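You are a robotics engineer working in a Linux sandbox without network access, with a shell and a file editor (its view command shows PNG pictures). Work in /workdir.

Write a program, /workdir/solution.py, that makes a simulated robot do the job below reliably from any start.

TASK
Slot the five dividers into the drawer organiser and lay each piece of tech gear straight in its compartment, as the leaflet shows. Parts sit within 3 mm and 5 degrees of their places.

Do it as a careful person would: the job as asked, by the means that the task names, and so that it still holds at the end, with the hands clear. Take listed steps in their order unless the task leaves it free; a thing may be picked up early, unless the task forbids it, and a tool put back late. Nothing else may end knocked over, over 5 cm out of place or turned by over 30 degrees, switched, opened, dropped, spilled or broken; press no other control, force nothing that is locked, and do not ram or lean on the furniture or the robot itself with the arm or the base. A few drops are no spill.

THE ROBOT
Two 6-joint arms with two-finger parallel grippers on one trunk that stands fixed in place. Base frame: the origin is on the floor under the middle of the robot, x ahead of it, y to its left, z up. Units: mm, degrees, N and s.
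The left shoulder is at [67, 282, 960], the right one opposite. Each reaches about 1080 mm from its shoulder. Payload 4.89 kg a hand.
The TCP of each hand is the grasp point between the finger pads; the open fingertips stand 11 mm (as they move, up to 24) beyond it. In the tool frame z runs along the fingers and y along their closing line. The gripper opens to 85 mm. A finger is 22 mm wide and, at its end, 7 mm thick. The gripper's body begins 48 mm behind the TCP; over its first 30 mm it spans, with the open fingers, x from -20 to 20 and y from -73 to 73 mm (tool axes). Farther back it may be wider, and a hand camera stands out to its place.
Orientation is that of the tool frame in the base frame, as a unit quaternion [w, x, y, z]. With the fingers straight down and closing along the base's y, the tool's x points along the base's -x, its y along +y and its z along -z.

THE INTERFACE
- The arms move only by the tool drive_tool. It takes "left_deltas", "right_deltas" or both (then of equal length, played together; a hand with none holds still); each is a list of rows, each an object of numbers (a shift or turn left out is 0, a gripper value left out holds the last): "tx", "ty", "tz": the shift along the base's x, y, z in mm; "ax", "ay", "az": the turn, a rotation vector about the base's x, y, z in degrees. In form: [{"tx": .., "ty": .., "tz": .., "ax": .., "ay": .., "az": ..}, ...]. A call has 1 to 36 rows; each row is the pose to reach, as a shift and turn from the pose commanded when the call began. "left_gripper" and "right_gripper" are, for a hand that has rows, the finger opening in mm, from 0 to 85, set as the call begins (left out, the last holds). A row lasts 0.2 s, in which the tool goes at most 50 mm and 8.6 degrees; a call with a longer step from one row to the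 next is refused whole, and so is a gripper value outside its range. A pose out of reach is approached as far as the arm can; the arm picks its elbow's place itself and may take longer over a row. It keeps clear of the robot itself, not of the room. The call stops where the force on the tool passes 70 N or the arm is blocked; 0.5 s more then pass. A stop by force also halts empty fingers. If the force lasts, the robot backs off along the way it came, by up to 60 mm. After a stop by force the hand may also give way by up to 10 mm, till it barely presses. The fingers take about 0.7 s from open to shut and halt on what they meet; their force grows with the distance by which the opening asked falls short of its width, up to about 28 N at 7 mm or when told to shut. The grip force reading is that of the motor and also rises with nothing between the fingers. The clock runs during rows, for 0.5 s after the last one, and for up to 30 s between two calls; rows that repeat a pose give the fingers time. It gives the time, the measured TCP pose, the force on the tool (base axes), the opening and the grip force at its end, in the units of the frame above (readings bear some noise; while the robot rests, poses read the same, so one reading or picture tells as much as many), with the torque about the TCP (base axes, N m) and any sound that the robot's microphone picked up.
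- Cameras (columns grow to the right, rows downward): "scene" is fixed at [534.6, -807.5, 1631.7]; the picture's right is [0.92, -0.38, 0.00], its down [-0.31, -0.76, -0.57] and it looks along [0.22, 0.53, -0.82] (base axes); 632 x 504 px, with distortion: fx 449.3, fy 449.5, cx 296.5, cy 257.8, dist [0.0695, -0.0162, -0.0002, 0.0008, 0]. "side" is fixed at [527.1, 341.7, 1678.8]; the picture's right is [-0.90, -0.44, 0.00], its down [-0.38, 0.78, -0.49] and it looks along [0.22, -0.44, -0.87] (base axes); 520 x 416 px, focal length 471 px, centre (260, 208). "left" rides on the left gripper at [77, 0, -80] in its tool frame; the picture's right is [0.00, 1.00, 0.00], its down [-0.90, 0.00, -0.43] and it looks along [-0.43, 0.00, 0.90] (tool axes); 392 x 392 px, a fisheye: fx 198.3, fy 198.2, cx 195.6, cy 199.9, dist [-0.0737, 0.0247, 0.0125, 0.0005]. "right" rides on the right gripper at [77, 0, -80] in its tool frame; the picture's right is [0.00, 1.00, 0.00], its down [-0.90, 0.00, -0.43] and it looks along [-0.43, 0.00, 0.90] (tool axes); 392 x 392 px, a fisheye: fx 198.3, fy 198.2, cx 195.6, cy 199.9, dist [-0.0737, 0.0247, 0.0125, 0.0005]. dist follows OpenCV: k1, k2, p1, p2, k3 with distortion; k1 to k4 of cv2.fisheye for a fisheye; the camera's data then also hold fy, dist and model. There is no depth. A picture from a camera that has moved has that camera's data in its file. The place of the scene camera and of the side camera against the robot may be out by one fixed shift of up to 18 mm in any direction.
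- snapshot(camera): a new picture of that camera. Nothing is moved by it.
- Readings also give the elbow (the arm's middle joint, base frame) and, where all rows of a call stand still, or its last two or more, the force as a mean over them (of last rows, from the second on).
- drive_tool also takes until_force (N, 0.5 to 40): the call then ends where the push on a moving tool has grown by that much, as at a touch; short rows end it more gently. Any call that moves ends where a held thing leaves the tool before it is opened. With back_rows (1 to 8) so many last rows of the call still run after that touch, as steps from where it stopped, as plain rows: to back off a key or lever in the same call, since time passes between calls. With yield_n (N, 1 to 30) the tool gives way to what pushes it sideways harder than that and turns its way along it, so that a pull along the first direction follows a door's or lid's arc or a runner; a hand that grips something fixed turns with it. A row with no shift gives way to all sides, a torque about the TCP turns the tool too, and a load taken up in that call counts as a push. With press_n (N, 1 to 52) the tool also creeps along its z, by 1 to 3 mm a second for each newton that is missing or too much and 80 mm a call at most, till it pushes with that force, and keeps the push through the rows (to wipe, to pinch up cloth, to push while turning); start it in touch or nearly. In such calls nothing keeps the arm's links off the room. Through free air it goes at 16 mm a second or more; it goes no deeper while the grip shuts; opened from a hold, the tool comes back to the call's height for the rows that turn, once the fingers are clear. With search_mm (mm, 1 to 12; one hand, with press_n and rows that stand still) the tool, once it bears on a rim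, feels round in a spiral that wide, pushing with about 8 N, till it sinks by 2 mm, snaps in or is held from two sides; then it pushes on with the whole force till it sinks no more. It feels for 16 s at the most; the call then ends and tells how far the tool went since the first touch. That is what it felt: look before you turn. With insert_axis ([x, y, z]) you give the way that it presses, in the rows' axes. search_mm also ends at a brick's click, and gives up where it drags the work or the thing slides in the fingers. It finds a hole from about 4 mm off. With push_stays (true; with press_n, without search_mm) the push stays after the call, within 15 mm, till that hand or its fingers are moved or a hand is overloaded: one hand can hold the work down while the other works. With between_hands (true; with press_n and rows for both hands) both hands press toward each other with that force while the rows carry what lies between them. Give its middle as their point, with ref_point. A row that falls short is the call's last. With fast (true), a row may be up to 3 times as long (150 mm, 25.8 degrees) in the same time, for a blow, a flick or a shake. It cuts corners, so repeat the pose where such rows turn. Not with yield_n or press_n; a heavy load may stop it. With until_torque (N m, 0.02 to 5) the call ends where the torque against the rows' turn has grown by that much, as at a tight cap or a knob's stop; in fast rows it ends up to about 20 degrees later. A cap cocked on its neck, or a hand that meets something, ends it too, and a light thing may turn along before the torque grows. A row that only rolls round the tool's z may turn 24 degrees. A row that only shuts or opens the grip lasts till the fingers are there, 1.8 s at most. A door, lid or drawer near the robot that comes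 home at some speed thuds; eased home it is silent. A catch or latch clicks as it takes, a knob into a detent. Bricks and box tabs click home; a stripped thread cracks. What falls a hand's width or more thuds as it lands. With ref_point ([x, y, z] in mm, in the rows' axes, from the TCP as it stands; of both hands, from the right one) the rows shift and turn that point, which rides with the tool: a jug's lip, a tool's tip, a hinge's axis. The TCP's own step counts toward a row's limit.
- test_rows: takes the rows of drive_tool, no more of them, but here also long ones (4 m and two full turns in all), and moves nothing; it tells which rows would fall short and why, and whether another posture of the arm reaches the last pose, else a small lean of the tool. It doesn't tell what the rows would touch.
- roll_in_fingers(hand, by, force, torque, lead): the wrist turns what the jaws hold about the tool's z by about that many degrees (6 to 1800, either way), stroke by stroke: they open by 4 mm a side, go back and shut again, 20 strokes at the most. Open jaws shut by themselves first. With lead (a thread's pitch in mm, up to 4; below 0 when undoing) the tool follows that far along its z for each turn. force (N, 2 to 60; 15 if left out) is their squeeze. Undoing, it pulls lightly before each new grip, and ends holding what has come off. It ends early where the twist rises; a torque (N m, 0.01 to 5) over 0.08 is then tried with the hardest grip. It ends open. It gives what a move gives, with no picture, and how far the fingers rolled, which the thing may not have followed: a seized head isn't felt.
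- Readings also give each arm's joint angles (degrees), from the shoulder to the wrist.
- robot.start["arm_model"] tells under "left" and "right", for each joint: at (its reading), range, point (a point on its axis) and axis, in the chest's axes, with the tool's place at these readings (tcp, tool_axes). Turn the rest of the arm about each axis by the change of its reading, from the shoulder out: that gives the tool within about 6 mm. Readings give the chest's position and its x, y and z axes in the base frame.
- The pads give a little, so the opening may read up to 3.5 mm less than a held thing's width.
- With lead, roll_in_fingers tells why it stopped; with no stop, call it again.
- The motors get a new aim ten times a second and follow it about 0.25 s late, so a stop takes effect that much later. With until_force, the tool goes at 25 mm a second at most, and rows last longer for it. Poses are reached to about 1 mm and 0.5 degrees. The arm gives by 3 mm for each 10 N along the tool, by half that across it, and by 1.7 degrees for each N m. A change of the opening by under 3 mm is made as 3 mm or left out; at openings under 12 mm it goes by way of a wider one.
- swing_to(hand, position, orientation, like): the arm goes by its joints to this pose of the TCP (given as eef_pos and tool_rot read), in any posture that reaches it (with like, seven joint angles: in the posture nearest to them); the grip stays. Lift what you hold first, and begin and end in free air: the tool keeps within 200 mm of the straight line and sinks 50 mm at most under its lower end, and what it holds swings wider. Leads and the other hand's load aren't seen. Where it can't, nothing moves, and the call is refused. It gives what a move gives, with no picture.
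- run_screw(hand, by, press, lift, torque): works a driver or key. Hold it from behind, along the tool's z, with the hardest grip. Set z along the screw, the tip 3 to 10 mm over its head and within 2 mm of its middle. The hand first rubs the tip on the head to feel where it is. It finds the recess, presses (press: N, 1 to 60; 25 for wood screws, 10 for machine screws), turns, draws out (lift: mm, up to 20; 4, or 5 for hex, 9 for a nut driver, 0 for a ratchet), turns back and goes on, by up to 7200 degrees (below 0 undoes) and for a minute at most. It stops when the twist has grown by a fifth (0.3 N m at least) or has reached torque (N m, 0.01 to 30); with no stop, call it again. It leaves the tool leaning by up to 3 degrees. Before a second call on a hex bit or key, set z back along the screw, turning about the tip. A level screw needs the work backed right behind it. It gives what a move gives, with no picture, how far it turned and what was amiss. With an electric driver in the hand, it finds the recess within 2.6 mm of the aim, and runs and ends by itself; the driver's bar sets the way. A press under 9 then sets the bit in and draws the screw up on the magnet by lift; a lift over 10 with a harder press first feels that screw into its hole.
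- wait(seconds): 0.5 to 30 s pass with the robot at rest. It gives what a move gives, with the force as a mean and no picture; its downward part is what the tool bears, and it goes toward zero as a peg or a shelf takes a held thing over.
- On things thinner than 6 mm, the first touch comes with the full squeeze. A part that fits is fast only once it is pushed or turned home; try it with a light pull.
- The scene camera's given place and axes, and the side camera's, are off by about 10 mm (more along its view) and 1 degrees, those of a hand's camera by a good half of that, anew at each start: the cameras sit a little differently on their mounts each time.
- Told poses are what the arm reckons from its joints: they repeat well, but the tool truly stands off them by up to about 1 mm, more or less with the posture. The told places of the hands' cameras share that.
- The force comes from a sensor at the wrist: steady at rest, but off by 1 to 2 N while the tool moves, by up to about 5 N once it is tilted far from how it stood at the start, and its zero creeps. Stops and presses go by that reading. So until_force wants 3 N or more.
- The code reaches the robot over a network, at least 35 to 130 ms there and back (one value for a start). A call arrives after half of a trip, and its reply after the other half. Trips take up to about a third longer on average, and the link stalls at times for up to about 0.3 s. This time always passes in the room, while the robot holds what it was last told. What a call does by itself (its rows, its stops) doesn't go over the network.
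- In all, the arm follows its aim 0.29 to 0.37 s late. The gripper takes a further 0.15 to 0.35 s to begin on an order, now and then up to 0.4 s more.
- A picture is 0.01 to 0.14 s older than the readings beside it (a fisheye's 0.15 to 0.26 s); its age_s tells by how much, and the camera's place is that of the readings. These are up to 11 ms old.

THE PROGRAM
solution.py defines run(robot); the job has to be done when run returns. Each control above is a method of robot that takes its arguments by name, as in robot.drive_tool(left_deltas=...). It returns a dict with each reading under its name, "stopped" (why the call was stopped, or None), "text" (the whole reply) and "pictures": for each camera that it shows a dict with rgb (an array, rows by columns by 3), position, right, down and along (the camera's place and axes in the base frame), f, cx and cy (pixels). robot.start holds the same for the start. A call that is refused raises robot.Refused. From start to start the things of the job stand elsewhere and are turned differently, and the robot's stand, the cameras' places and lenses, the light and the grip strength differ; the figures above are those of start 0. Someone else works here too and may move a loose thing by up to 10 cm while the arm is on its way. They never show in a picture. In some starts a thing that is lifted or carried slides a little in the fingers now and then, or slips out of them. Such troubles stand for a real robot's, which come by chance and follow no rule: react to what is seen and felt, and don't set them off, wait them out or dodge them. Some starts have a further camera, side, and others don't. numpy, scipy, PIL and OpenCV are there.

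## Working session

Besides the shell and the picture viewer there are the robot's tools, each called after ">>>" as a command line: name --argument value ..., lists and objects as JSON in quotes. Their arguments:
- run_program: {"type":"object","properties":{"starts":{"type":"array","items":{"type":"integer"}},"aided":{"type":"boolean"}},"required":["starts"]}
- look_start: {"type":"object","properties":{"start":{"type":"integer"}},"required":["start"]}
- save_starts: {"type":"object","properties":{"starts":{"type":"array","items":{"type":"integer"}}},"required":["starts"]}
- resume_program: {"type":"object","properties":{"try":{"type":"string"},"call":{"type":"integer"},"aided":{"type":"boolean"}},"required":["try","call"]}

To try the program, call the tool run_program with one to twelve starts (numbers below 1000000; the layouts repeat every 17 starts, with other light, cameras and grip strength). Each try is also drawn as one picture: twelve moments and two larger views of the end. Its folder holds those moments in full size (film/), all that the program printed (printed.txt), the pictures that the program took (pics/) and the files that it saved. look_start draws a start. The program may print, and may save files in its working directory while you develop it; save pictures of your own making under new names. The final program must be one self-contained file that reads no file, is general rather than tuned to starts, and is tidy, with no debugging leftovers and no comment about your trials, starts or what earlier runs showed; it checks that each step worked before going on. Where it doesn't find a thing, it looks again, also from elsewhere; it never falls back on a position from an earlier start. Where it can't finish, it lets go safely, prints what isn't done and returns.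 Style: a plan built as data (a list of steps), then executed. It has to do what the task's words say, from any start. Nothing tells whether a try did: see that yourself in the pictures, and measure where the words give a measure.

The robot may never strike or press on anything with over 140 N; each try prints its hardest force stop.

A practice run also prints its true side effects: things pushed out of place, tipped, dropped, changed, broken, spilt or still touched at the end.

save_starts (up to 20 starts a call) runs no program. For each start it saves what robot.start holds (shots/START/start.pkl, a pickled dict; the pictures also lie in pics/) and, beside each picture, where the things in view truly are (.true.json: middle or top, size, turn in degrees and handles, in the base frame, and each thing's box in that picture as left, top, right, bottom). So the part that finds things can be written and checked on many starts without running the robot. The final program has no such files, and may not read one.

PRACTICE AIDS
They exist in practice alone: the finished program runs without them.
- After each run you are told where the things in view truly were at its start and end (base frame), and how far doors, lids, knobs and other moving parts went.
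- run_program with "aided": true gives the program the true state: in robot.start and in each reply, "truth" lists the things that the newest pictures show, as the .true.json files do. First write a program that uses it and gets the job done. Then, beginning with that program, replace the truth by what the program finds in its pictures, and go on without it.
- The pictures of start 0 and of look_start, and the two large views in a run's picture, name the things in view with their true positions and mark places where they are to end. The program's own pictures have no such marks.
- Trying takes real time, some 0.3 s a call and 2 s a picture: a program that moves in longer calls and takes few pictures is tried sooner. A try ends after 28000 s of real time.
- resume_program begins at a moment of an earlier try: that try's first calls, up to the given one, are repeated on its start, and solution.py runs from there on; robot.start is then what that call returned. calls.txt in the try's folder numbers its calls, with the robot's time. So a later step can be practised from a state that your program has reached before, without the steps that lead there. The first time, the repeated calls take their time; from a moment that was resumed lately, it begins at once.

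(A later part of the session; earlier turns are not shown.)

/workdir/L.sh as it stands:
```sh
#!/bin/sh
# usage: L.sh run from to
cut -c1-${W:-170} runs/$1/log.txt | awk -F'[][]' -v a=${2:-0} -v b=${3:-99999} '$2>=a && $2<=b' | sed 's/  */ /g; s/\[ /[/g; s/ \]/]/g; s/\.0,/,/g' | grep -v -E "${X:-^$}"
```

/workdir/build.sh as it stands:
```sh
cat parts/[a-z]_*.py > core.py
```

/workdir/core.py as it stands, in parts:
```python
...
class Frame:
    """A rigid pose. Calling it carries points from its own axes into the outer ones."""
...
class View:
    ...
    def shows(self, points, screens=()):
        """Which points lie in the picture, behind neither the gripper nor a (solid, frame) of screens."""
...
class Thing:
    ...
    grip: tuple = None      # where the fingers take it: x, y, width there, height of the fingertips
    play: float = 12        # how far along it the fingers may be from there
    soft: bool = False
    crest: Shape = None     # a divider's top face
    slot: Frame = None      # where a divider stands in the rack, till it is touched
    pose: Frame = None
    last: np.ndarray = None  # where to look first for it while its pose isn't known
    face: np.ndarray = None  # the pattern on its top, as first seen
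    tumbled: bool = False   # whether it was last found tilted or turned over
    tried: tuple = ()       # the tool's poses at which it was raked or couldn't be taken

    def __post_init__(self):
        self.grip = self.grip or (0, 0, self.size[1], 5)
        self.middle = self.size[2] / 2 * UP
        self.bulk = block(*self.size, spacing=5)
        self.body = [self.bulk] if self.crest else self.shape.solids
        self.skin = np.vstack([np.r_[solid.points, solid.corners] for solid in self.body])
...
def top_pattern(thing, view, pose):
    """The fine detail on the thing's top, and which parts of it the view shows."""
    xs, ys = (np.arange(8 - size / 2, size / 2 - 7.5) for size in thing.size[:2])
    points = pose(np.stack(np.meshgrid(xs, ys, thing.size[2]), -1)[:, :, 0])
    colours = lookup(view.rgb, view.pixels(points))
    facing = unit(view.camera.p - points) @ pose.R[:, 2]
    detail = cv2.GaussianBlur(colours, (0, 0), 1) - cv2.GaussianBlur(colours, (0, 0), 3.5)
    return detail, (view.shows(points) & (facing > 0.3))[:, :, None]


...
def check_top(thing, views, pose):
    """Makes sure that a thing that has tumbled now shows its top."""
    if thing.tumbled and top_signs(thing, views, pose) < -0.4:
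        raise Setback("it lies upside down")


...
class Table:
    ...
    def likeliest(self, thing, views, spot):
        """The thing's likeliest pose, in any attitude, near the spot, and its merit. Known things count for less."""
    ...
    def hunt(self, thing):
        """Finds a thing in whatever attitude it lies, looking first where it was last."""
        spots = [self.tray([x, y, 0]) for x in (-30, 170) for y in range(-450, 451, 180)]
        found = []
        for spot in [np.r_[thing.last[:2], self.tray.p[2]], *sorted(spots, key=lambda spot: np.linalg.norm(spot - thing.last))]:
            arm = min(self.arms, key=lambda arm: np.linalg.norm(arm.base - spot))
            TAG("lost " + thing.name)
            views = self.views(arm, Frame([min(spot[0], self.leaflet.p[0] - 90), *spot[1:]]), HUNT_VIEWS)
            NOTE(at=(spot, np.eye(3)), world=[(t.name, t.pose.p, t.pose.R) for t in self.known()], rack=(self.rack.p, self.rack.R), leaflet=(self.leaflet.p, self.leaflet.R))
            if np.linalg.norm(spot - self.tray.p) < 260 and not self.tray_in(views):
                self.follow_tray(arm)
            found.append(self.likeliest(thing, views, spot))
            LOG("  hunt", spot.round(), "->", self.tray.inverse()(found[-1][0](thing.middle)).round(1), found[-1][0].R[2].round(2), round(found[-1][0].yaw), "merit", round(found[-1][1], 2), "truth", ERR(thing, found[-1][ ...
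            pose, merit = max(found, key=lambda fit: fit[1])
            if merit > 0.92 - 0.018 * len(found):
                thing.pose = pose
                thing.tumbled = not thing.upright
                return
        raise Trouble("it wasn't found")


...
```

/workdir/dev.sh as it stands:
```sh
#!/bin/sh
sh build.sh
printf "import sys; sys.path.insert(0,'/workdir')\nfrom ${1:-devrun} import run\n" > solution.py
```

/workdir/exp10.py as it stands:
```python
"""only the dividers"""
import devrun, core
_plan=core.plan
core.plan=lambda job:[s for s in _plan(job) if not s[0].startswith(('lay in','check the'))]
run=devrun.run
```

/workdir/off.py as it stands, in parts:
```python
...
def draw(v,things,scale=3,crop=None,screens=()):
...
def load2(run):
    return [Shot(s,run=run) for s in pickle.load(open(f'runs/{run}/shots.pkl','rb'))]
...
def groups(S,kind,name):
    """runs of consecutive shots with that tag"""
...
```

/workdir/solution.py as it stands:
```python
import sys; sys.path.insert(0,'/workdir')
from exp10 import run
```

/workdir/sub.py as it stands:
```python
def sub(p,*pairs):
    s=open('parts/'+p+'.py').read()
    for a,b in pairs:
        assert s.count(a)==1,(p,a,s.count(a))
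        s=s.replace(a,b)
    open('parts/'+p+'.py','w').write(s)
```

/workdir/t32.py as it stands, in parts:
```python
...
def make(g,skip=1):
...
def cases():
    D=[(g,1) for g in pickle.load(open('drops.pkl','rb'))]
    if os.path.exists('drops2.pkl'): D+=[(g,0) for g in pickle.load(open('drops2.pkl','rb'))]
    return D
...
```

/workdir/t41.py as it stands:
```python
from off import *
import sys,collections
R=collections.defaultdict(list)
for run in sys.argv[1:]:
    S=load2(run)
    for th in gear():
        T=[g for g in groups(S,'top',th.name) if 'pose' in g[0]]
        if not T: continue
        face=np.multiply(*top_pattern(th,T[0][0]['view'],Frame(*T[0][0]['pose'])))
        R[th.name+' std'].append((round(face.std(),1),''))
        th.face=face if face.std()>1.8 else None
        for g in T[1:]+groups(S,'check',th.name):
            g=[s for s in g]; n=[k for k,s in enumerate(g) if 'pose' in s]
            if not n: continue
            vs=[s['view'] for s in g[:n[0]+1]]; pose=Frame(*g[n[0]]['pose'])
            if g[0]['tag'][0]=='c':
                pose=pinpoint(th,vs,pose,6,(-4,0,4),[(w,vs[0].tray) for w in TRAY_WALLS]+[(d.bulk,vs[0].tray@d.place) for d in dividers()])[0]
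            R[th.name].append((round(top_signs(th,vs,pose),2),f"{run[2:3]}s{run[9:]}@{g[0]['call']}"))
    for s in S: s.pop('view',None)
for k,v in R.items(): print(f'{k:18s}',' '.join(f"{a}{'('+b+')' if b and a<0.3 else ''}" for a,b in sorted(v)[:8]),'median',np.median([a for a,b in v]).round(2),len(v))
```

View /workdir/v1.png

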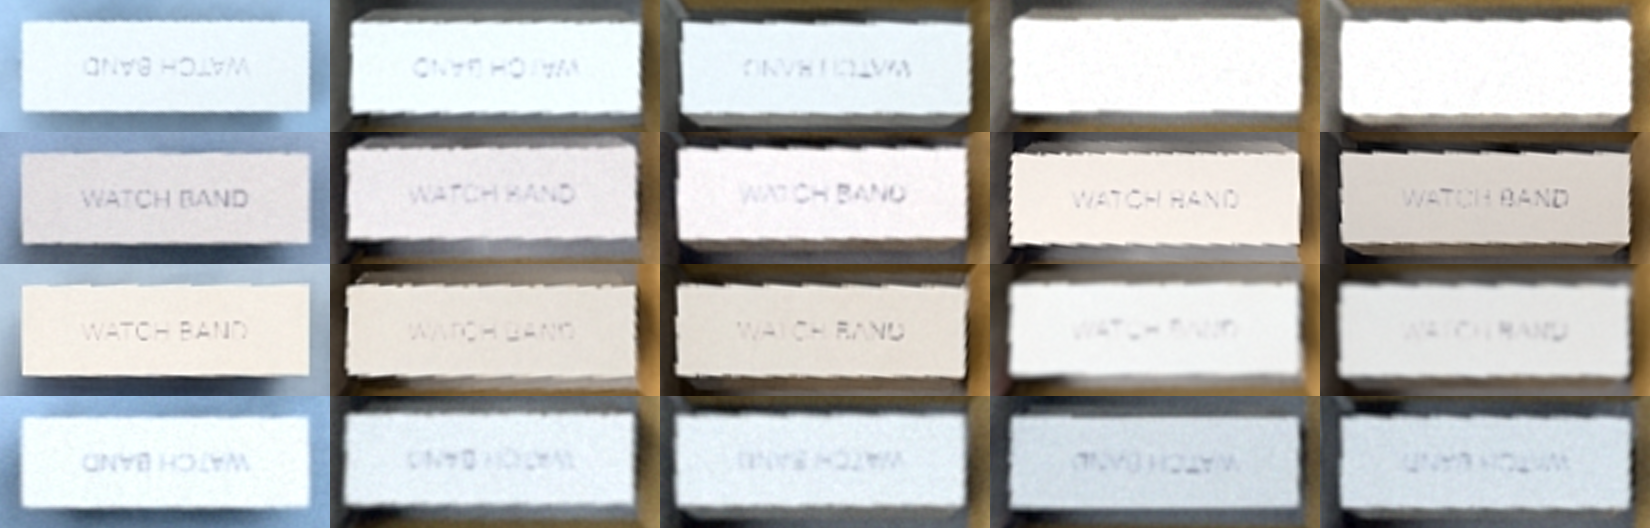

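```bash
cd /workdir && python - <<'E'
from sub import sub
sub('e_hunting',('''    """The fine detail on the thing's top, and which parts of it the view shows."""''','''    """The fine detail on the thing's top, and which parts of it the view shows. Glare washes out a mere print."""'''),
("""    return detail, (view.shows(points) & (facing > 0.3))[:, :, None]
""","""    legible = bool(thing.mark) or np.median(colours.min(-1)) < 246
    return detail, (view.shows(points) & (facing > 0.3) & legible)[:, :, None]
"""),
('''    """Makes sure that a thing that has tumbled now shows its top."""''','''    """Makes sure that a thing that may have tumbled now shows its top."""'''))
sub('g_job',("thing.tumbled = not thing.upright","thing.tumbled = thing.face is not None or not thing.upright"))
sub('c_things',("# whether it was last found tilted or turned over","# whether it may have been turned over since the start"))
E
sh build.sh
python t41.py 039_start7 040_start2 2>&1 | cut -c1-200 | grep -E "white|charger|battery"
cat > t42.py <<'E'
from t32 import *
run,call=sys.argv[1],int(sys.argv[2])
S=load2(run); k=[i for i,s in enumerate(S) if s['call']==call][0]
g=[dict(s) for s in S[k-4:k+1]]; name=g[-1]['tag'][5:]
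T=[t for t in groups(S,'top',name) if 'pose' in t[0]]
J,th,V,c,t=make(g,0)
th.face=np.multiply(*top_pattern(th,T[0][0]['view'],Frame(*T[0][0]['pose']))) if T else None
core.LOG=lambda *a,**k: L.append(a); L=[]
pose,merit=J.likeliest(th,V,c)
for a in sorted(L,key=lambda a:a[1],reverse=True)[:14]: print(*a)
print(pose.p,pose.R[2],pose.yaw,merit)
cv2.imwrite('v1.png',np.hstack([draw(v,[(th.shape,pose)],3,(pose(th.middle),50)) for v in V]))
E
python t42.py 040_start2 457
```

```text
white carton std   0.0 3.0 median 1.5 2
white carton       0(0s2@356) 0(0s2@776) 0(9s7@722) 0.9599999785423279 median 0.0 4
battery case std   5.5 7.599999904632568 median 6.55 2
battery case       -0.9200000166893005(9s7@436) -0.8500000238418579(9s7@462) -0.8299999833106995(9s7@752) 0.9700000286102295 0.9700000286102295 0.9900000095367432 median 0.07 6
charger std        37.20000076293945 38.400001525878906 median 37.8 2
charger            -0.87(0s2@486) -0.86(0s2@825) -0.86(0s2@859) -0.85(0s2@792) -0.83(0s2@519) 1.99 1.99 1.99 median -0.84 8
       1.13 share 0.83 fill 0.81 marks -0.03 unreal 0.00 [ 739. -186.  762.] [ 0.  0. -1.] -89 True
       1.13 share 0.83 fill 0.81 marks -0.03 unreal 0.00 [ 739. -186.  762.] [-0. -0. -1.] 91 True
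       1.13 share 0.83 fill 0.81 marks -0.03 unreal 0.00 [ 739. -186.  762.] [-0. -0. -1.] 91 True
       1.13 share 0.83 fill 0.81 marks -0.03 unreal 0.00 [ 739. -186.  762.] [ 0.  0. -1.] -89 True
       1.10 share 0.83 fill 0.81 marks -0.06 unreal 0.00 [ 739. -186.  762.] [-0.  0. -1.] 1 True
       1.10 share 0.80 fill 0.81 marks -0.03 unreal 0.00 [ 739. -186.  762.] [ 0.02  0.01 -1.  ] -90 False
       1.10 share 0.80 fill 0.81 marks -0.03 unreal 0.00 [ 739. -186.  762.] [-0.02 -0.01 -1.  ] 90 False
       1.10 share 0.80 fill 0.81 marks -0.03 unreal 0.00 [ 739. -186.  762.] [-0.02 -0.   -1.  ] 90 False
       1.09 share 0.83 fill 0.81 marks -0.06 unreal 0.00 [ 739. -186.  762.] [ 0. -0. -1.] -179 True
       1.09 share 0.80 fill 0.81 marks -0.03 unreal 0.00 [ 739. -186.  762.] [-0.02 -0.   -1.  ] 90 False
       1.09 share 0.80 fill 0.81 marks -0.03 unreal 0.00 [ 739. -186.  762.] [ 0.02  0.   -1.  ] -90 False
       1.09 share 0.80 fill 0.81 marks -0.03 unreal 0.00 [ 739. -186.  762.] [ 0.02  0.   -1.  ] -90 False
       1.07 share 0.80 fill 0.81 marks -0.06 unreal 0.00 [ 739. -186.  762.] [ 0.   -0.02 -1.  ] -180 False
       1.07 share 0.80 fill 0.81 marks -0.06 unreal 0.00 [ 739. -186.  762.] [-0.    0.02 -1.  ] 0 False
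[ 738.56978839 -186.41077525  780.        ] [ 1.65953614e-10  3.45499597e-11 -1.00000000e+00] -88.90335896697474 1.1709418927536646
```

View /workdir/v1.png

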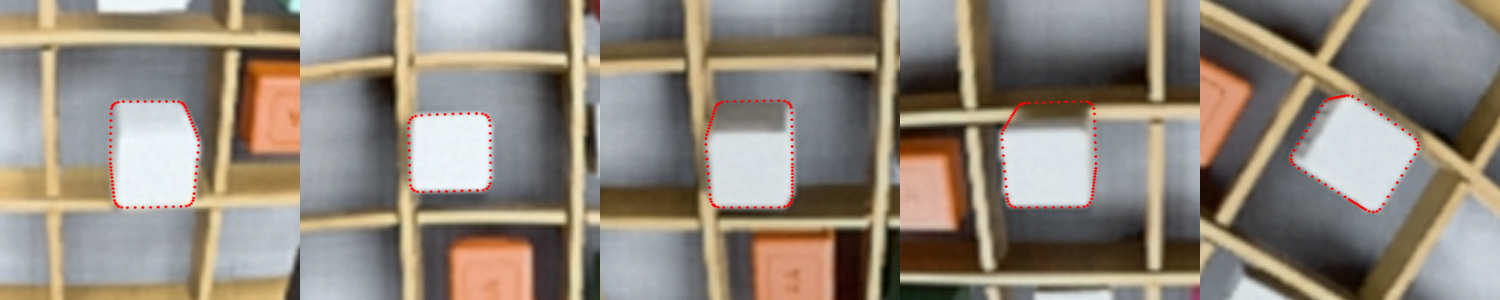

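```bash
cd /workdir && export OMP_NUM_THREADS=1 && (python t32.py $(seq 0 2 46) > o1.txt 2>&1 & python t32.py $(seq 1 2 47) > o2.txt 2>&1; wait); cat o1.txt o2.txt | sort -n | cut -c1-110
```

```text
0 green carton 16 ([0, 0, 21], 0, -88.0) merit 1.31 e1 t0 y-88
1 mouse 20 ([0, -7, 18], 0, -92.0) merit 1.38 e1 t0 y-92
2 battery case 13 ([-52, 4, 9], 0, 94.0) merit 1.56 e1 t0 y-86
3 battery case 15 ([1, -12, 13], 0, 176.0) merit 1.43 e0 t0 y-4
4 charger 19 None merit 1.15 e51 t7 y-91
5 phone clamp 22 ([3, 1, 20], 0, -178.0) merit 0.93 e2 t2 y2
6 card safe 13 ([5, 2, 33], 0, -167.0) merit 1.14 e1 t1 y-167
7 earbud case 11 None merit 1.33 e17 t0 y-89
8 action camera 17 ([-15, 0, 20], 0, 149.0) merit 1.36 e0 t0 y149
9 action camera 17 ([-22, -2, 20], 0, 161.0) merit 1.40 e1 t0 y161
10 action camera 20 ([9, -1, 24], 0, 0.0) merit 1.18 e0 t0 y-0
11 tripod 27 ([0, 7, 16], 0, -90.0) merit 1.26 e1 t0 y-89
12 white carton 17 ([-1, 10, 37], 27, 99.0) merit 1.18 e1 t27 y98
13 mouse 21 ([0, -7, 19], 0, -90.0) merit 1.37 e1 t0 y-90
14 battery case 14 ([0, 4, 14], 0, -177.0) merit 1.42 e1 t0 y3
15 charger 18 None merit 0.94 e51 t90 y-175
16 phone clamp 20 ([0, 0, 20], 0, -178.0) merit 1.11 e0 t0 y-177
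17 power bank 15 ([4, 34, 50], 0, -45.0) merit 1.45 e1 t1 y-45
18 tripod 28 ([0, 7, 17], 0, -87.0) merit 1.24 e1 t1 y-87
19 microphone 23 ([3, -14, 18], 3, -150.0) merit 1.62 e1 t0 y-150
20 green carton 15 ([-15, 14, 51], 2, -63.0) merit 1.26 e1 t3 y117
21 white carton 15 ([38, 70, 12], 180, 133.0) merit 1.32 e0 t0 y133
22 mouse 19 ([15, -73, 39], 38, -69.0) merit 1.30 e1 t39 y-69
23 battery case 13 ([-3, -33, 14], 180, 166.0) merit 1.16 e1 t180 y166
24 charger 17 None merit 1.63 e18 t0 y13
25 phone clamp 20 ([-1, -2, 16], 0, 51.0) merit 0.71 e1 t0 y-129
26 phone clamp 19 ([0, -1, 16], 0, 51.0) merit 0.73 e1 t0 y-129
27 phone clamp 19 ([0, 0, 16], 0, 51.0) merit 0.70 e2 t180 y-130
28 phone clamp 19 ([0, 0, 16], 0, 51.0) merit 0.71 e1 t0 y-129
29 card safe 13 ([21, 28, 44], 0, 161.0) merit 1.34 e0 t2 y160
30 earbud case 10 None merit 1.19 e31 t90 y-80
31 action camera 19 ([20, 0, 44], 14, -7.0) merit 1.05 e1 t14 y-7
32 power bank 12 ([-14, -12, 12], 0, -47.0) merit 1.11 e2 t2 y-48
33 tripod 26 ([60, -35, 13], 90, -78.0) merit 1.31 e1 t90 y-78
34 microphone 21 ([46, -37, 18], 4, -99.0) merit 1.61 e1 t0 y-99
35 short divider 3 16 ([63, 4, 11], 89, -114.0) merit 1.25 e1 t89 y-114
36 action camera 18 ([-4, 66, 53], 2, 93.0) merit 0.97 e1 t5 y97
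37 action camera 16 ([-11, 70, 53], 2, 93.0) merit 1.17 e1 t3 y93
38 action camera 17 ([-13, -109, 53], 2, 93.0) merit 1.27 e2 t2 y93
39 action camera 22 ([-9, 250, 53], 2, 93.0) merit 0.64 e201 t99 y3
40 action camera 18 ([-211, 72, 53], 2, 93.0) merit 0.48 e218 t99 y90
41 action camera 18 ([-213, -107, 53], 2, 93.0) merit 0.70 e241 t97 y60
42 earbud case 11 None merit 1.19 e17 t0 y-89
43 earbud case 11 None merit 1.41 e17 t0 y-89
44 earbud case 11 None merit 1.46 e17 t0 y-88
45 card safe 13 ([0, -3, 14], 0, -178.0) merit 1.27 e1 t0 y-178
46 card safe 13 ([0, -1, 14], 0, 179.0) merit 1.30 e1 t0 y-1
47 card safe 14 ([0, -3, 14], 0, 179.0) merit 1.26 e1 t0 y-1
```

```bash
cd /workdir && cat > t38.py <<'E'
from t32 import *
D=cases(); ims=[]
for k in (25,27):
    J,th,V,c,t=make([dict(s) for s in D[k][0]],D[k][1])
    L=[]; core.LOG=lambda *a,**k: L.append(a)
    pose,merit=J.likeliest(th,V,c)
    print(D[k][0][-1]['run'])
    for a in sorted(L,key=lambda a:a[1],reverse=True)[:6]: print(*a)
    ims.append(np.hstack([draw(v,[(th.shape,pose)],3,(pose(th.middle),55)) for v in V]))
cv2.imwrite('v1.png',np.vstack(ims))
E
python t38.py
```

```text
015_start6
       0.67 share 0.54 fill 0.33 marks 0.00 unreal 0.00 [761.  49. 755.] [ 0.01 -0.02 -1.  ] -129 False
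       0.67 share 0.54 fill 0.33 marks 0.00 unreal 0.00 [761.  49. 755.] [ 0.01 -0.02 -1.  ] -129 False
       0.66 share 0.54 fill 0.28 marks 0.00 unreal 0.00 [761.  49. 755.] [-0.01  0.02 -1.  ] 51 False
       0.66 share 0.53 fill 0.33 marks 0.00 unreal 0.00 [761.  49. 756.] [-0. -0. -1.] -130 True
       0.65 share 0.53 fill 0.28 marks 0.00 unreal 0.00 [761.  49. 755.] [-0.01  0.02 -1.  ] 51 False
       0.65 share 0.52 fill 0.33 marks 0.00 unreal 0.00 [761.  49. 756.] [-0. -0. -1.] -130 True
015_start6
       0.66 share 0.53 fill 0.33 marks 0.00 unreal 0.00 [761.  49. 756.] [ 0. -0. -1.] -130 True
       0.66 share 0.53 fill 0.33 marks 0.00 unreal 0.00 [761.  49. 756.] [ 0. -0. -1.] -130 True
       0.66 share 0.53 fill 0.32 marks 0.00 unreal 0.00 [761.  49. 755.] [ 0.01 -0.02 -1.  ] -129 False
       0.66 share 0.53 fill 0.32 marks 0.00 unreal 0.00 [761.  49. 755.] [ 0.01 -0.02 -1.  ] -129 False
       0.64 share 0.53 fill 0.28 marks 0.00 unreal 0.00 [761.  49. 755.] [-0.01  0.02 -1.  ] 51 False
       0.64 share 0.53 fill 0.28 marks 0.00 unreal 0.00 [762.  49. 755.] [-0.01  0.02 -1.  ] 51 False
```

View /workdir/v1.png

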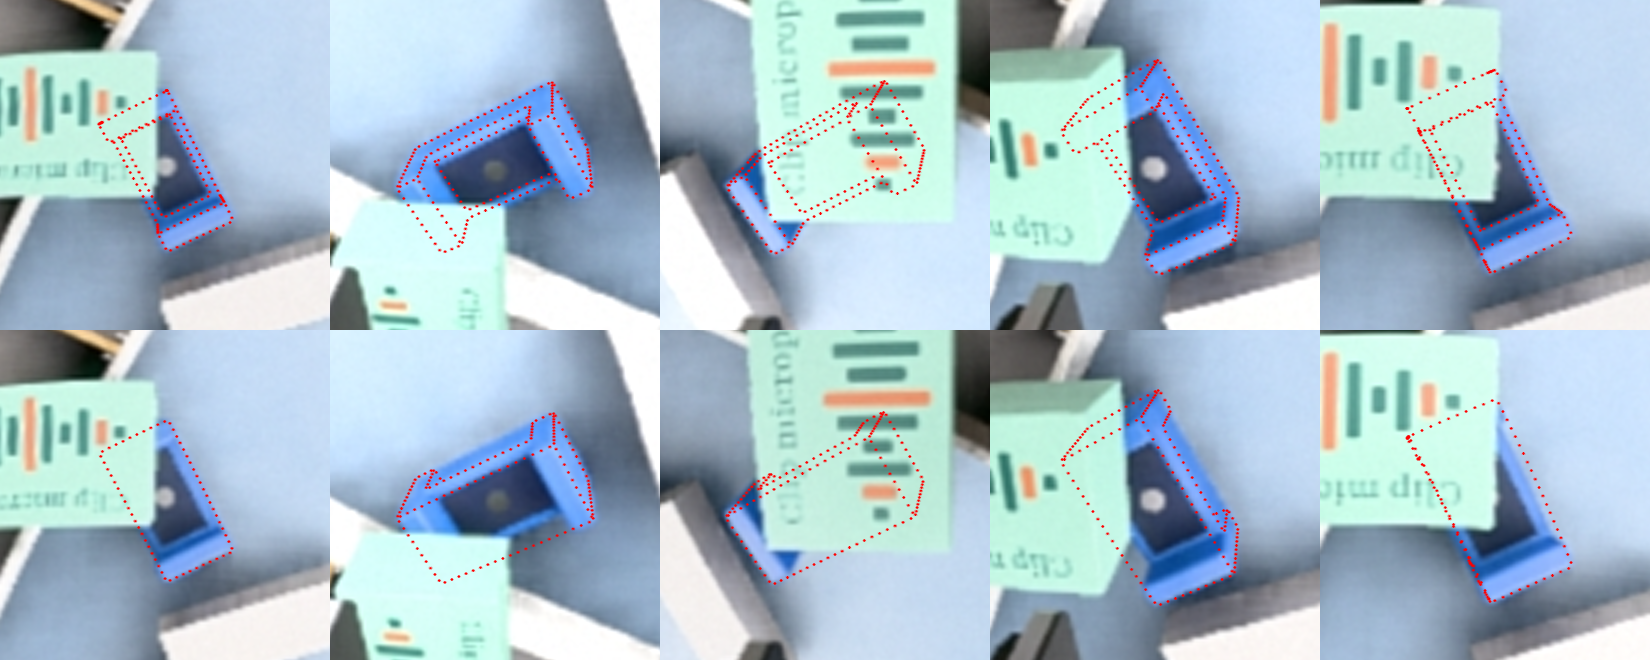

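```bash
cd /workdir && echo '{"gear":0.5,"dividers":0.15,"from":0.45,"to":1.0,"each":1,"gap":0}' > chaos.json && sh dev.sh && cat solution.py
```

```text
import sys; sys.path.insert(0,'/workdir')
from devrun import run
```

>>> run_program --starts '[4,8,15]' --aided true

```text
start 4: the program ran to its end; ended at 2749 s after 913 calls; force stops 0; side effects: none; picture: runs/043_start4/film.png
truly, at the start (base frame, mm): drawer organiser middle [727.0, -126.0, 757.0], turned -88.0 degrees; long divider middle [890.0, -110.0, 758.0], turned -90.0 degrees; long divider middle [914.0, -110.0, 758.0], turned -90.0 degrees; short divider middle [938.0, -110.0, 758.0], turned -90.0 degrees; short divider middle [962.0, -110.0, 758.0], turned -90.0 degrees; short divider middle [986.0, -110.0, 758.0], turned -90.0 degrees; pink travel mouse middle [701.0, -497.0, 755.0], turned 169.0 degrees; green clip microphone carton middle [665.0, 107.0, 757.0], turned 3.0 degrees; purple power bank middle [838.0, 213.0, 752.0], turned 3.0 degrees; mini shotgun microphone middle [665.0, -403.0, 757.0], turned 180.0 degrees; white watch strap carton middle [755.0, 341.0, 752.0], turned -174.0 degrees; folded red tripod middle [820.0, -472.0, 753.0], turned 164.0 degrees; blue phone clamp middle [639.0, 208.0, 756.0], turned 135.0 degrees; orange battery case middle [899.0, -587.0, 750.0], turned 160.0 degrees; grey action camera middle [816.0, -546.0, 761.0], turned -37.0 degrees; yellow card safe middle [867.0, 132.0, 750.0], turned -70.0 degrees
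truly, at the end (base frame, mm): drawer organiser middle [727.0, -127.0, 757.0], turned -88.0 degrees; long divider middle [696.0, -128.0, 758.0], turned -88.0 degrees; long divider middle [760.0, -126.0, 758.0], turned -88.0 degrees; short divider middle [725.0, -62.0, 758.0], turned -178.0 degrees; short divider middle [727.0, -127.0, 758.0], turned -178.0 degrees; short divider middle [730.0, -191.0, 758.0], turned -178.0 degrees; pink travel mouse middle [648.0, -9.0, 759.0], turned -88.0 degrees; green clip microphone carton middle [798.0, -1.0, 761.0], turned -88.0 degrees; purple power bank middle [807.0, -246.0, 756.0], turned -88.0 degrees; mini shotgun microphone middle [657.0, -253.0, 761.0], turned -88.0 degrees; white watch strap carton middle [723.0, -3.0, 756.0], turned 92.0 degrees; folded red tripod middle [748.0, -249.0, 757.0], turned -86.0 degrees; blue phone clamp middle [651.0, -97.0, 760.0], turned -178.0 degrees; orange battery case middle [801.0, -92.0, 754.0], turned -178.0 degrees; grey action camera middle [653.0, -162.0, 765.0], turned 2.0 degrees; yellow card safe middle [805.0, -156.0, 754.0], turned 2.0 degrees
green carton: it slipped out of the fingers
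white carton: it slipped out of the fingers
charger: it slipped out of the fingers
action camera: it slipped out of the fingers
tripod: it slipped out of the fingers
Couldn't lay in the tripod: too many attempts have failed
Couldn't check the tripod: no way to take it was found
Not in place: tripod

start 8: the program ran to its end; ended at 7339 s after 2127 calls; force stops 0; side effects: plan tab rack was pushed out of place; picture: runs/043_start8/film.png
truly, at the start (base frame, mm): drawer organiser middle [730.0, -218.0, 757.0], turned -85.0 degrees; long divider middle [890.0, -210.0, 758.0], turned -90.0 degrees; long divider middle [914.0, -210.0, 758.0], turned -90.0 degrees; short divider middle [938.0, -210.0, 758.0], turned -90.0 degrees; short divider middle [962.0, -210.0, 758.0], turned -90.0 degrees; short divider middle [986.0, -210.0, 758.0], turned -90.0 degrees; pink travel mouse middle [671.0, -501.0, 755.0], turned -92.0 degrees; green clip microphone carton middle [781.0, 38.0, 757.0], turned -178.0 degrees; purple power bank middle [936.0, 213.0, 752.0], turned -5.0 degrees; mini shotgun microphone middle [778.0, -564.0, 757.0], turned 9.0 degrees; white watch strap carton middle [667.0, 77.0, 752.0], turned -127.0 degrees; folded red tripod middle [968.0, -524.0, 753.0], turned -61.0 degrees; blue phone clamp middle [752.0, 204.0, 756.0], turned 57.0 degrees; orange battery case middle [861.0, -471.0, 750.0], turned -88.0 degrees; grey action camera middle [670.0, -630.0, 761.0], turned 73.0 degrees; yellow card safe middle [904.0, 49.0, 750.0], turned 116.0 degrees
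truly, at the end (base frame, mm): drawer organiser middle [733.0, -227.0, 757.0], turned -86.0 degrees; long divider middle [701.0, -229.0, 758.0], turned -86.0 degrees; long divider middle [765.0, -225.0, 758.0], turned -86.0 degrees; short divider middle [729.0, -163.0, 758.0], turned -176.0 degrees; short divider middle [733.0, -228.0, 758.0], turned -176.0 degrees; short divider middle [738.0, -292.0, 758.0], turned 4.0 degrees; pink travel mouse middle [651.0, -109.0, 759.0], turned -86.0 degrees; green clip microphone carton middle [800.0, -99.0, 761.0], turned 94.0 degrees; purple power bank middle [816.0, -345.0, 756.0], turned -86.0 degrees; mini shotgun microphone middle [666.0, -355.0, 761.0], turned -86.0 degrees; white watch strap carton middle [724.0, -106.0, 756.0], turned -86.0 degrees; folded red tripod middle [741.0, -347.0, 757.0], turned -86.0 degrees; blue phone clamp middle [662.0, -150.0, 777.0], turned 5.0 degrees; orange battery case middle [805.0, -190.0, 754.0], turned 4.0 degrees; grey action camera middle [661.0, -264.0, 765.0], turned 4.0 degrees; yellow card safe middle [811.0, -255.0, 754.0], turned 4.0 degrees
mouse: it slipped out of the fingers
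phone clamp: it slipped out of the fingers
Couldn't lay in the phone clamp: it wasn't found
card safe: it slipped out of the fingers
card safe: the fingers didn't close on it
card safe: the fingers didn't close on it
card safe: the fingers didn't close on it
card safe: the fingers didn't close on it
card safe: the fingers didn't close on it
card safe: the fingers didn't close on it
card safe: the fingers didn't close on it
card safe: the fingers didn't close on it
card safe: the fingers didn't close on it
card safe: the fingers didn't close on it
Couldn't lay in the card safe: too many attempts have failed
earbud case: it slipped out of the fingers
action camera: it slipped out of the fingers
action camera: the fingers didn't close on it
action camera: the fingers didn't close on it
action camera: the fingers didn't close on it
action camera: the fingers didn't close on it
action camera: the fingers didn't close on it
action camera: the fingers didn't close on it
action camera: the fingers didn't close on it
action camera: the fingers didn't close on it
action camera: the fingers didn't close on it
Couldn't lay in the action camera: too many attempts have failed
power bank: it slipped out of the fingers
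microphone: it slipped out of the fingers
microphone: it doesn't go all the way down
microphone: it doesn't go all the way down
microphone: it doesn't go all the way down
microphone: it doesn't go all the way down
microphone: it doesn't go all the way down
microphone: it doesn't go all the way down
microphone: it doesn't go all the way down
microphone: it doesn't go all the way down
microphone: it doesn't go all the way down
microphone: it doesn't go all the way down
Couldn't lay in the microphone: too many attempts have failed
Couldn't check the phone clamp: it wasn't found
action camera: the fingers didn't close on it
action camera: the fingers didn't close on it
action camera: it isn't where it was
action camera: it isn't where it was
action camera: the fingers didn't close on it
action camera: the fingers didn't close on it
Not in place: phone clamp

start 15: the program ran to its end; ended at 2951 s after 1011 calls; force stops 0; side effects: none; picture: runs/043_start15/film.png
truly, at the start (base frame, mm): drawer organiser middle [726.0, -216.0, 757.0], turned -91.0 degrees; long divider middle [882.0, -188.0, 758.0], turned -89.0 degrees; long divider middle [906.0, -188.0, 758.0], turned -89.0 degrees; short divider middle [930.0, -187.0, 758.0], turned -89.0 degrees; short divider middle [954.0, -187.0, 758.0], turned -89.0 degrees; short divider middle [978.0, -186.0, 758.0], turned -89.0 degrees; pink travel mouse middle [708.0, -476.0, 755.0], turned -40.0 degrees; green clip microphone carton middle [659.0, 61.0, 757.0], turned 28.0 degrees; purple power bank middle [922.0, 205.0, 752.0], turned 149.0 degrees; mini shotgun microphone middle [956.0, -502.0, 757.0], turned 35.0 degrees; white watch strap carton middle [798.0, 79.0, 752.0], turned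 -109.0 degrees; folded red tripod middle [726.0, -583.0, 753.0], turned 179.0 degrees; blue phone clamp middle [889.0, 97.0, 756.0], turned -132.0 degrees; orange battery case middle [857.0, -630.0, 750.0], turned 80.0 degrees; grey action camera middle [873.0, -518.0, 761.0], turned -86.0 degrees; yellow card safe middle [710.0, 154.0, 750.0], turned -93.0 degrees
truly, at the end (base frame, mm): drawer organiser middle [724.0, -213.0, 757.0], turned -91.0 degrees; long divider middle [692.0, -213.0, 758.0], turned -91.0 degrees; long divider middle [756.0, -214.0, 758.0], turned -91.0 degrees; short divider middle [724.0, -149.0, 758.0], turned 180.0 degrees; short divider middle [724.0, -214.0, 758.0], turned 179.0 degrees; short divider middle [723.0, -279.0, 758.0], turned -1.0 degrees; pink travel mouse middle [649.0, -91.0, 759.0], turned -91.0 degrees; green clip microphone carton middle [800.0, -91.0, 761.0], turned 90.0 degrees; purple power bank middle [797.0, -337.0, 756.0], turned -90.0 degrees; mini shotgun microphone middle [647.0, -335.0, 761.0], turned -90.0 degrees; white watch strap carton middle [724.0, -91.0, 756.0], turned -91.0 degrees; folded red tripod middle [722.0, -332.0, 757.0], turned -91.0 degrees; blue phone clamp middle [649.0, -180.0, 760.0], turned 179.0 degrees; orange battery case middle [799.0, -181.0, 754.0], turned -1.0 degrees; grey action camera middle [649.0, -243.0, 765.0], turned 0.0 degrees; yellow card safe middle [798.0, -246.0, 754.0], turned 179.0 degrees
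long divider 1: it slipped out of the fingers
mouse: it slipped out of the fingers
battery case: it slipped out of the fingers
card safe: it slipped out of the fingers
earbud case: it slipped out of the fingers
power bank: it slipped out of the fingers
tripod: it slipped out of the fingers
microphone: it slipped out of the fingers
All is in place.
```

```bash
cd /workdir; W=190 X="closed False|hover|sight|tray |narrow|release|over|shifts|down|rack|TRAY" ./L.sh 043_start4 | grep -n -A60 "tripod" | cut -d: -f2- | head -70
```

```text
[558] tripod [('right', 40, [-16, 0, -0, 0.0], [6, 0, 26.2])] cost 0.2 to [0. -122. 4.] [0. 0. 1.]
55-[565] CHAOS drop at 23 of 24
56-[566] SETBACK it slipped out of the fingers
57-[578] hunt [732. -257. 739.] -> [2.2 -127.8 17.] [-0. 0. 1.] -92 merit 1.46 truth [-0.5 -0.4 0.6] 1
58-[578] rake right [15.3 0.6 0.] [715.3 -256.3 792.3]
59-[594] hunt [734. -256. 739.] -> [16.1 -128.6 17.] [-0. -0. 1.] -89 merit 1.37 truth [-0.8 -0.1 0.6] 0
60-[594] rake right [-0.2 6.2 -0.] [749.8 -300.5 793.6]
61-[610] hunt [748. -256. 739.] -> [15.5 -123.1 17.] [0. 0. 1.] -89 merit 1.28 truth [-1.3 0.8 0.6] -0
62-[610] rake right [-15.8 7.4 0.] [749.1 -296.9 792.6]
63-[626] hunt [747. -250. 739.] -> [8.6 -116.4 17.] [-0. 0. 1.] -93 merit 1.42 truth [-1. 0.6 0.6] -0
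64-[626] rake right [8.9 0.3 0.] [720.8 -244.7 792.3]
65-[642] hunt [740. -244. 739.] -> [15.9 -117. 17.] [-0. 0. 1.] -89 merit 1.29 truth [-1.3 0.6 0.6] -0
66-[642] rake right [-16.1 1.4 0.] [749.2 -290.9 792.6]
67-[658] hunt [747. -244. 739.] -> [15.5 -115.8 17.] [-0. 0. 1.] -90 merit 1.34 truth [-1.1 0. 0.6] -0
68-[658] rake right [-15.5 0.4 0.] [748.8 -289.9 792.6]
69-[674] hunt [747. -243. 739.] -> [15.6 -115.7 17.] [-0. 0. 1.] -89 merit 1.34 truth [-1. -0.1 0.6] -1
70-[674] rake right [0.7 -6.5 0.] [728.6 -243.7 792.3]
71-[690] hunt [747. -243. 739.] -> [16.5 -117.6 17.] [-0. 0. 1.] -88 merit 1.37 truth [-0.8 0. 0.6] -1
72-[690] rake right [0.7 -4.7 0.] [729.7 -245.5 792.3]
73-[706] hunt [748. -245. 739.] -> [17. -118.4 17.] [-0. 0. 1.] -88 merit 1.4 truth [-0.6 0.4 0.6] 0
74-[706] rake right [0.2 -4. 0.] [746.9 -200.1 794.]
75-[722] hunt [749. -246. 739.] -> [17. -121.6 17.] [-0. -0. 1.] -88 merit 1.41 truth [-0.8 0.4 0.6] 0
76-[722] rake right [-16.7 -8.6 0.] [746.7 -196.3 793.3]
77-[738] hunt [749. -249. 739.] -> [9.7 -127.5 17.] [-0. 0. 1.] -84 merit 1.42 truth [-1. -0.3 0.6] 0
78-[738] rake right [7.9 0.3 0.] [722.8 -255.7 792.3]
[744] GAVE UP lay in the tripod too many attempts have failed
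80-[748] microphone [('right', 49, [-1, 0, -0, 0.0], [4, 0, 30.0])] cost 0.2 to [-75. -122. 4.] [0. 0. 1.]
81-[765] check 2 [1.5 0.2] -0.5 0.95 truth [1.2 0.2 -0.5] -0
82-[770] check 2 [-1. 0.6] -0.1 0.92 truth [-1.2 0.8 0.] -0
83-[775] check 2 [-1.7 0.5] -0.3 0.99 truth [-2.1 0.7 0.] -0
84-[794] check 7 [-1.6 0.4] -0.1 0.96 truth [-2.1 0.7 0.] -0
85-[800] check 2 [1.6 0.5] -2.0 0.74 truth [1.1 0.5 -0.5] -0
86-[819] check 7 [1.5 0.1] -0.2 0.8 truth [1.1 0.5 -0.5] -0
87-[824] check 2 [0.5 -0.4] -0.1 1.0 truth [0.2 -0.8 0.] -0
88-[831] check 2 [0.1 -0.5] -0.2 0.9 truth None
89-[836] check 2 [0.4 1.] 0.1 0.69 truth [0.2 0.9 -0.5] -0
90-[842] check 2 [1.5 -0.1] 0.4 0.79 truth [1.9 0.1 -0.5] -0
91-[849] check 2 [0.2 -0.1] -0.0 0.8 truth None
92-[854] check 2 [-0.7 0.1] -0.1 0.77 truth [-0.3 -0.1 0.] -0
93-[860] check 2 [1.3 -0.] -0.1 0.71 truth [0. 0.3 0.] -0
94-[870] hunt [742. -255. 739.] -> [15.7 -127.1 17.] [-0. 0. 1.] -85 merit 1.33 truth [-1.2 0.6 0.6] -0
95-[870] rake right [0.3 5. -0.] [728.9 -255. 792.3]
96-[886] hunt [748. -254. 739.] -> [16.1 -126.2 17.] [-0. 0. 1.] -85 merit 1.36 truth [-0.3 0.1 0.6] 0
97-[886] rake right [0.3 4. -0.] [729.4 -254. 792.3]
98-[902] hunt [748. -253. 739.] -> [16.2 -125.8 17.] [-0. 0. 1.] -86 merit 1.35 truth [-0.9 0.1 0.6] -0
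[902] GAVE UP check the tripod no way to take it was found
100-[911] check 2 [1.4 0.1] -0.3 0.92 truth [1.2 0.2 -0.5] -0
101-[913] end, cpu 544 pictures 287 t 2749.4
```

```bash
cd /workdir && W=170 X="hover|sight|tray |narrow|release|over|shifts|down|rack|TRAY" ./L.sh 043_start8 380 1000 | head -120
```

```text
[388] check 2 [-0.3 0.1] -0.4 0.98 truth None
[391] phone clamp [('left', 46, [57, 0, -0, 0.0], [0, 0, 26.2])] cost 0.9 to [-75. 32. 4.] [0. 0. 1.]
[395] closed False [-0.2 0.5 0.] 31.9 32 37.0
[397] CHAOS drop at 13 of 15
[398] SETBACK it slipped out of the fingers
[411] hunt [653. -192. 739.] -> [-67.9 84.6 38.6] [-0.02 -0.97 0.25] 7 merit 0.51 truth [0.3 -0.1 -0.6] 1 tilt 73 vs 75
[422] hunt [693. -131. 739.] -> [-68.6 85. 38.4] [-0.07 -0.96 0.28] 8 merit 0.48 truth [0.9 -0.6 -0.9] 0 tilt 73 vs 74
[433] hunt [708. -310. 739.] -> [-87.1 23.6 59.4] [-0.75 -0.46 0.48] -112 merit 0.37 truth [-26.1 34.4 -51.] -60 tilt 73 vs 61
[445] hunt [678. 48. 739.] -> [69.8 193.5 65.] [-0.35 0.49 -0.8] -124 merit 0.32 truth [170. 50.4 -10.7] -48 tilt 73 vs 143
[457] hunt [892. -114. 739.] -> [123.7 56.9 52.5] [0.34 0.04 -0.94] 127 merit 0.25 truth [111.8 -150.6 48.2] 61 tilt 73 vs 160
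[468] hunt [908. -293. 739.] -> [238.4 -107.9 38.5] [0.29 -0.09 0.95] 12 merit 0.4 truth [-266.3 221.1 103.3] -4 tilt 73 vs 18
[479] hunt [724. -490. 739.] -> [53.9 -196.7 35.4] [0.36 -0.01 -0.93] -175 merit 0.3 truth [116. 280.7 36.8] 3 tilt 73 vs 159
[491] hunt [877. 66. 739.] -> [231.7 367.6 16.] [-0. -1. 0.] -16 merit 0.43 truth [-178.3 -22.6 -371.8] 24 tilt 73 vs 90
[503] hunt [923. -472. 739.] -> [232.4 -302. 16.] [0. -1. 0.] -62 merit 0.12 truth [-472.9 -22.6 -124.] 70 tilt 73 vs 90
[515] hunt [662. 228. 739.] -> [71.9 381.3 88.] [-0.84 -0.43 0.32] -131 merit -0.16 truth [207.1 -115.1 232.6] -41 tilt 73 vs 71
[526] hunt [861. 245. 739.] -> [215.3 382.6 39.3] [-0.35 0.91 -0.21] -180 merit 0.26 truth [242.3 14.3 -331.9] 8 tilt 73 vs 102
[538] hunt [739. -669. 739.] -> [77.2 -555.5 19.9] [0.03 0.44 0.9] 160 merit 0.45 truth [404.2 -460.6 234.2] 28 tilt 73 vs 26
[549] hunt [938. -652. 739.] -> [85. -553.6 16.5] [0. 0. 1.] 179 merit 0.47 truth [218.6 -618.2 22.1] 9 tilt 73 vs 0
[549] GAVE UP lay in the phone clamp it wasn't found
[556] card safe [('left', 46, [-64, -9, -4, 0.0], [2.1, -0, 28.8])] cost 3.8 to [20. 299. 0.] [0. 0. 1.]
[560] closed False [0. -0. 0.] 31.9 32 35.3
[568] card safe [('right', 46, [-0, 0, -0, 0.0], [0, 0, 27.2])] cost 0.7 to [75. -32. 4.] [0. 0. 1.]
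[572] closed False [0.2 -0.2 0.3] 31.9 32 35.9
[574] CHAOS drop at 7 of 12
[575] SETBACK it slipped out of the fingers
[595] hunt [788. -160. 739.] -> [59.1 83.8 54.] [0.2 -0.04 0.98] -173 merit 1.31 truth [-0.9 0.1 0.8] 0 tilt 11 vs 11
[595] card safe [('right', 46, [6, 1, 11, -0.0], [0, 0, 27.2])] cost 0.9 to [75. -32. 4.] [0. 0. 1.]
[598] closed False [0.9 -1.1 0.7] 36.5 32 41.5
[600] SETBACK the fingers didn't close on it
[611] hunt [786. -144. 739.] -> [59.1 84.1 53.9] [0.17 -0.06 0.98] -175 merit 1.25 truth [-0.8 0.3 0.9] -0 tilt 11 vs 10
[611] card safe [('right', 46, [5, 2, 10, -0.0], [-8, 0, 27.2])] cost 2.3 to [75. -32. 4.] [0. 0. 1.]
[614] closed False [0.5 -1.3 -0.] 36.0 32 41.7
[616] SETBACK the fingers didn't close on it
[627] hunt [786. -144. 739.] -> [59.3 84.2 53.5] [0.18 -0.07 0.98] -175 merit 1.27 truth [-0.5 0.4 1.2] -0 tilt 11 vs 11
[627] card safe [('right', 46, [5, 3, 11, -0.0], [8, 0, 27.2])] cost 2.4 to [75. -32. 4.] [0. 0. 1.]
[630] closed False [0.3 -1.1 0.1] 35.5 32 41.8
[632] SETBACK the fingers didn't close on it
[652] hunt [786. -144. 739.] -> [59.2 82.9 53.5] [0.16 -0.05 0.99] -175 merit 1.21 truth [-0.8 0.3 1.2] -0 tilt 10 vs 10
[652] card safe [('right', 46, [5, 2, 10, -0.0], [0, 0, 27.2])] cost 3.8 to [75. -32. 4.] [0. 0. 1.]
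[655] closed False [-0.1 -1.5 0.4] 35.5 32 42.3
[657] SETBACK the fingers didn't close on it
[668] hunt [786. -143. 739.] -> [59.3 83.1 53.4] [0.16 -0.06 0.98] -175 merit 1.23 truth [-0.7 0.4 1.3] -0 tilt 10 vs 10
[668] card safe [('right', 47.9, [4, 11, 10, -0.0], [0, 1.7, 29.9])] cost 4.1 to [75. -32. 4.] [0. 0. 1.]
[672] closed False [0.4 -1.4 0.9] 36.7 32 41.9
[674] SETBACK the fingers didn't close on it
[685] hunt [786. -143. 739.] -> [58.9 84.7 53.3] [0.15 -0.07 0.99] -175 merit 1.24 truth [-0.3 1. 0.4] -0 tilt 9 vs 10
[685] card safe [('right', 46, [4, 5, -11, 0.0], [4.2, -0, 33.6])] cost 4.5 to [75. -32. 4.] [0. 0. 1.]
[689] closed False [-0. -1.4 0.2] 35.5 32 41.6
[691] SETBACK the fingers didn't close on it
[702] hunt [786. -141. 739.] -> [57.5 86.1 48.7] [0. -0.06 1.] 5 merit 1.21 truth [0.9 -0.3 -0.1] 0
[702] card safe [('right', 46, [5, -4, -1, 0.0], [0, 0, 27.2])] cost 0.9 to [75. -32. 4.] [0. 0. 1.]
[705] closed False [-0.1 -0.6 0.6] 35.5 32 42.0
[707] SETBACK the fingers didn't close on it
[718] hunt [784. -140. 739.] -> [57.8 87.5 49.4] [0.06 0.12 0.99] 4 merit 1.18 truth [0.7 0.1 -0.9] 1
[718] card safe [('right', 46, [4, 7, -3, 0.0], [0, 0, 27.2])] cost 0.8 to [75. -32. 4.] [0. 0. 1.]
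[721] closed False [0.2 -2.2 1.1] 36.7 32 41.6
[723] SETBACK the fingers didn't close on it
[743] hunt [784. -138. 739.] -> [58. 85.1 47.9] [-0. 0.01 1.] -175 merit 1.28 truth [-0.5 0.7 0.7] -0
[743] card safe [('right', 46, [5, -1, -0, 0.0], [-8, 0, 27.2])] cost 2.2 to [75. -32. 4.] [0. 0. 1.]
[746] closed False [0.3 -0.3 0.8] 36.0 32 41.6
[748] SETBACK the fingers didn't close on it
[759] hunt [784. -138. 739.] -> [57.6 86.3 49.4] [-0.08 -0.1 0.99] -175 merit 1.2 truth [-0.9 -0. -0.9] -0
[759] card safe [('right', 46, [5, 6, -4, 0.0], [8, 0, 27.2])] cost 2.3 to [75. -32. 4.] [0. 0. 1.]
[762] closed False [0.5 -2.1 1.5] 36.0 32 41.6
[764] SETBACK the fingers didn't close on it
[765] GAVE UP lay in the card safe too many attempts have failed
[769] earbud case [('right', 46, [49, 0, -0, 0.0], [0, 0, 28.2])] cost 1.0 to [0. -32. 4.] [0. 0. 1.]
[773] closed False [0.1 0.1 0.3] 31.9 32 35.3
[776] CHAOS drop at 20 of 30
[777] SETBACK it slipped out of the fingers
[788] hunt [742. -317. 739.] -> [2.1 -101.2 17.] [-0. 0. 1.] -44 merit 1.54 truth None
[788] earbud case [('right', 34, [-44, 0, -0, 0.0], [-3, 0, 28.2])] cost 9.6 to [0. -32. 4.] [0. 0. 1.]
[792] closed False [0. 0.2 0.5] 31.9 32 35.2
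[804] check 2 [0.8 0.] 0.7 0.89 truth None
[806] action camera [('right', 40, [73, 0, -0, 0.0], [-11, 3, 41.7])] cost 1.4 to [-75. -32. 4.] [0. 0. 1.]
[810] closed False [0.2 0.3 -0.1] 25.9 26 36.5
[812] CHAOS drop at 13 of 16
[813] SETBACK it slipped out of the fingers
[824] hunt [650. -286. 739.] -> [-77.8 -41.8 20.] [0. -1. 0.] 1 merit 0.9 truth [10.2 0.4 -49.7] 3 tilt 90 vs 90
[835] hunt [709. -319. 739.] -> [-8.7 -136.8 28.7] [-0.26 0.93 -0.26] 98 merit 0.66 truth [49.4 -12.1 -57.4] 86 tilt 90 vs 105
[835] action camera [('right', 29.3, [1, 0, -0, 0.0], [20, -34.4, 26.4]), ('left', 46, [0, 0, -10, 0.0], [-13.2, 3, 43.2])] cost 15.8 to [29. 299. 0.
[839] closed False [0.4 0.4 0.1] 12.0 22.3 0.0
[841] SETBACK the fingers didn't close on it
[852] hunt [658. -274. 739.] -> [-8.7 -119.3 20.] [0. 1. -0.] 94 merit 0.75 truth [27.1 -0.4 -61.7] -90 tilt 90 vs 90
[863] hunt [709. -319. 739.] -> [-64.1 -42.5 34.9] [-0.01 -1. -0.01] 4 merit 0.78 truth [-5.7 16. -49.3] 0 tilt 90 vs 91
[874] hunt [696. -140. 739.] -> [54.2 88.5 60.3] [0.26 -0.96 -0.] -177 merit 0.43 truth [107.3 71.2 182.] 1 tilt 90 vs 90
[885] hunt [722. -499. 739.] -> [-71.6 -152.6 20.] [0. -1. 0.] -1 merit 0.94 truth [-4.4 0.4 60.4] 5 tilt 90 vs 90
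[885] action camera [('right', 32.3, [-1, 0, -0, 0.0], [20, -34.4, 26.4]), ('left', 46, [0, 0, -10, 0.0], [-13.2, 3, 43.2])] cost 15.5 to [29. 299. 0
[889] closed False [-0.4 0.2 -0.] 12.0 22.3 0.0
[891] SETBACK the fingers didn't close on it
[902] hunt [672. -384. 739.] -> [-71.8 -87.9 25.5] [-0.06 0.67 -0.74] -177 merit 0.75 truth [-1.2 -7.1 1.7] 1 tilt 90 vs 138
[913] hunt [709. -319. 739.] -> [-8.3 -133.6 29.5] [0.08 0.97 -0.23] 93 merit 0.72 truth [39.5 -27.2 -58.1] -89 tilt 90 vs 103
[924] hunt [722. -499. 739.] -> [-65.7 -154.9 20.] [0. -1. 0.] 0 merit 0.86 truth [-9.5 0.4 62.3] 4 tilt 90 vs 90
[935] hunt [696. -140. 739.] -> [42.4 85.2 67.2] [-0.96 0.04 0.27] 15 merit 0.51 truth [6.5 -173.5 -127.4] -11 tilt 90 vs 75
[935] action camera [('right', 67.9, [-90, -0, -12, 0.0], [-1.6, -23.7, 21.0]), ('left', 46, [0, 0, -0, 0.0], [-11, 3, 41.7])] cost 11.4 to [29. 299. 
[939] closed False [0.5 -0.6 2.4] 50.9 60.0 2.0
[941] SETBACK the fingers didn't close on it
[952] hunt [678. -386. 739.] -> [-75.1 -41.6 20.] [-0. 1. 0.] -176 merit 0.89 truth [-4.6 -0.4 -50.4] -0 tilt 90 vs 90
[963] hunt [709. -319. 739.] -> [-63.9 -56.9 65.4] [-1. -0.02 0.05] 163 merit 0.7 truth [45.4 36. 3.6] 21 tilt 90 vs 87
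[963] rake right [-0.7 9.5 -0.] [662.5 -300.8 798.1]
[979] hunt [662. -295. 739.] -> [-6.7 -135.6 20.] [0. 1. -0.] 88 merit 0.79 truth [36.7 -0.4 -67.8] -84 tilt 90 vs 90
[990] hunt [709. -319. 739.] -> [-8. -136.3 20.] [-0. -1. 0.] -87 merit 0.73 truth [-43.6 0.4 -62.8] -89 tilt 90 vs 90
```

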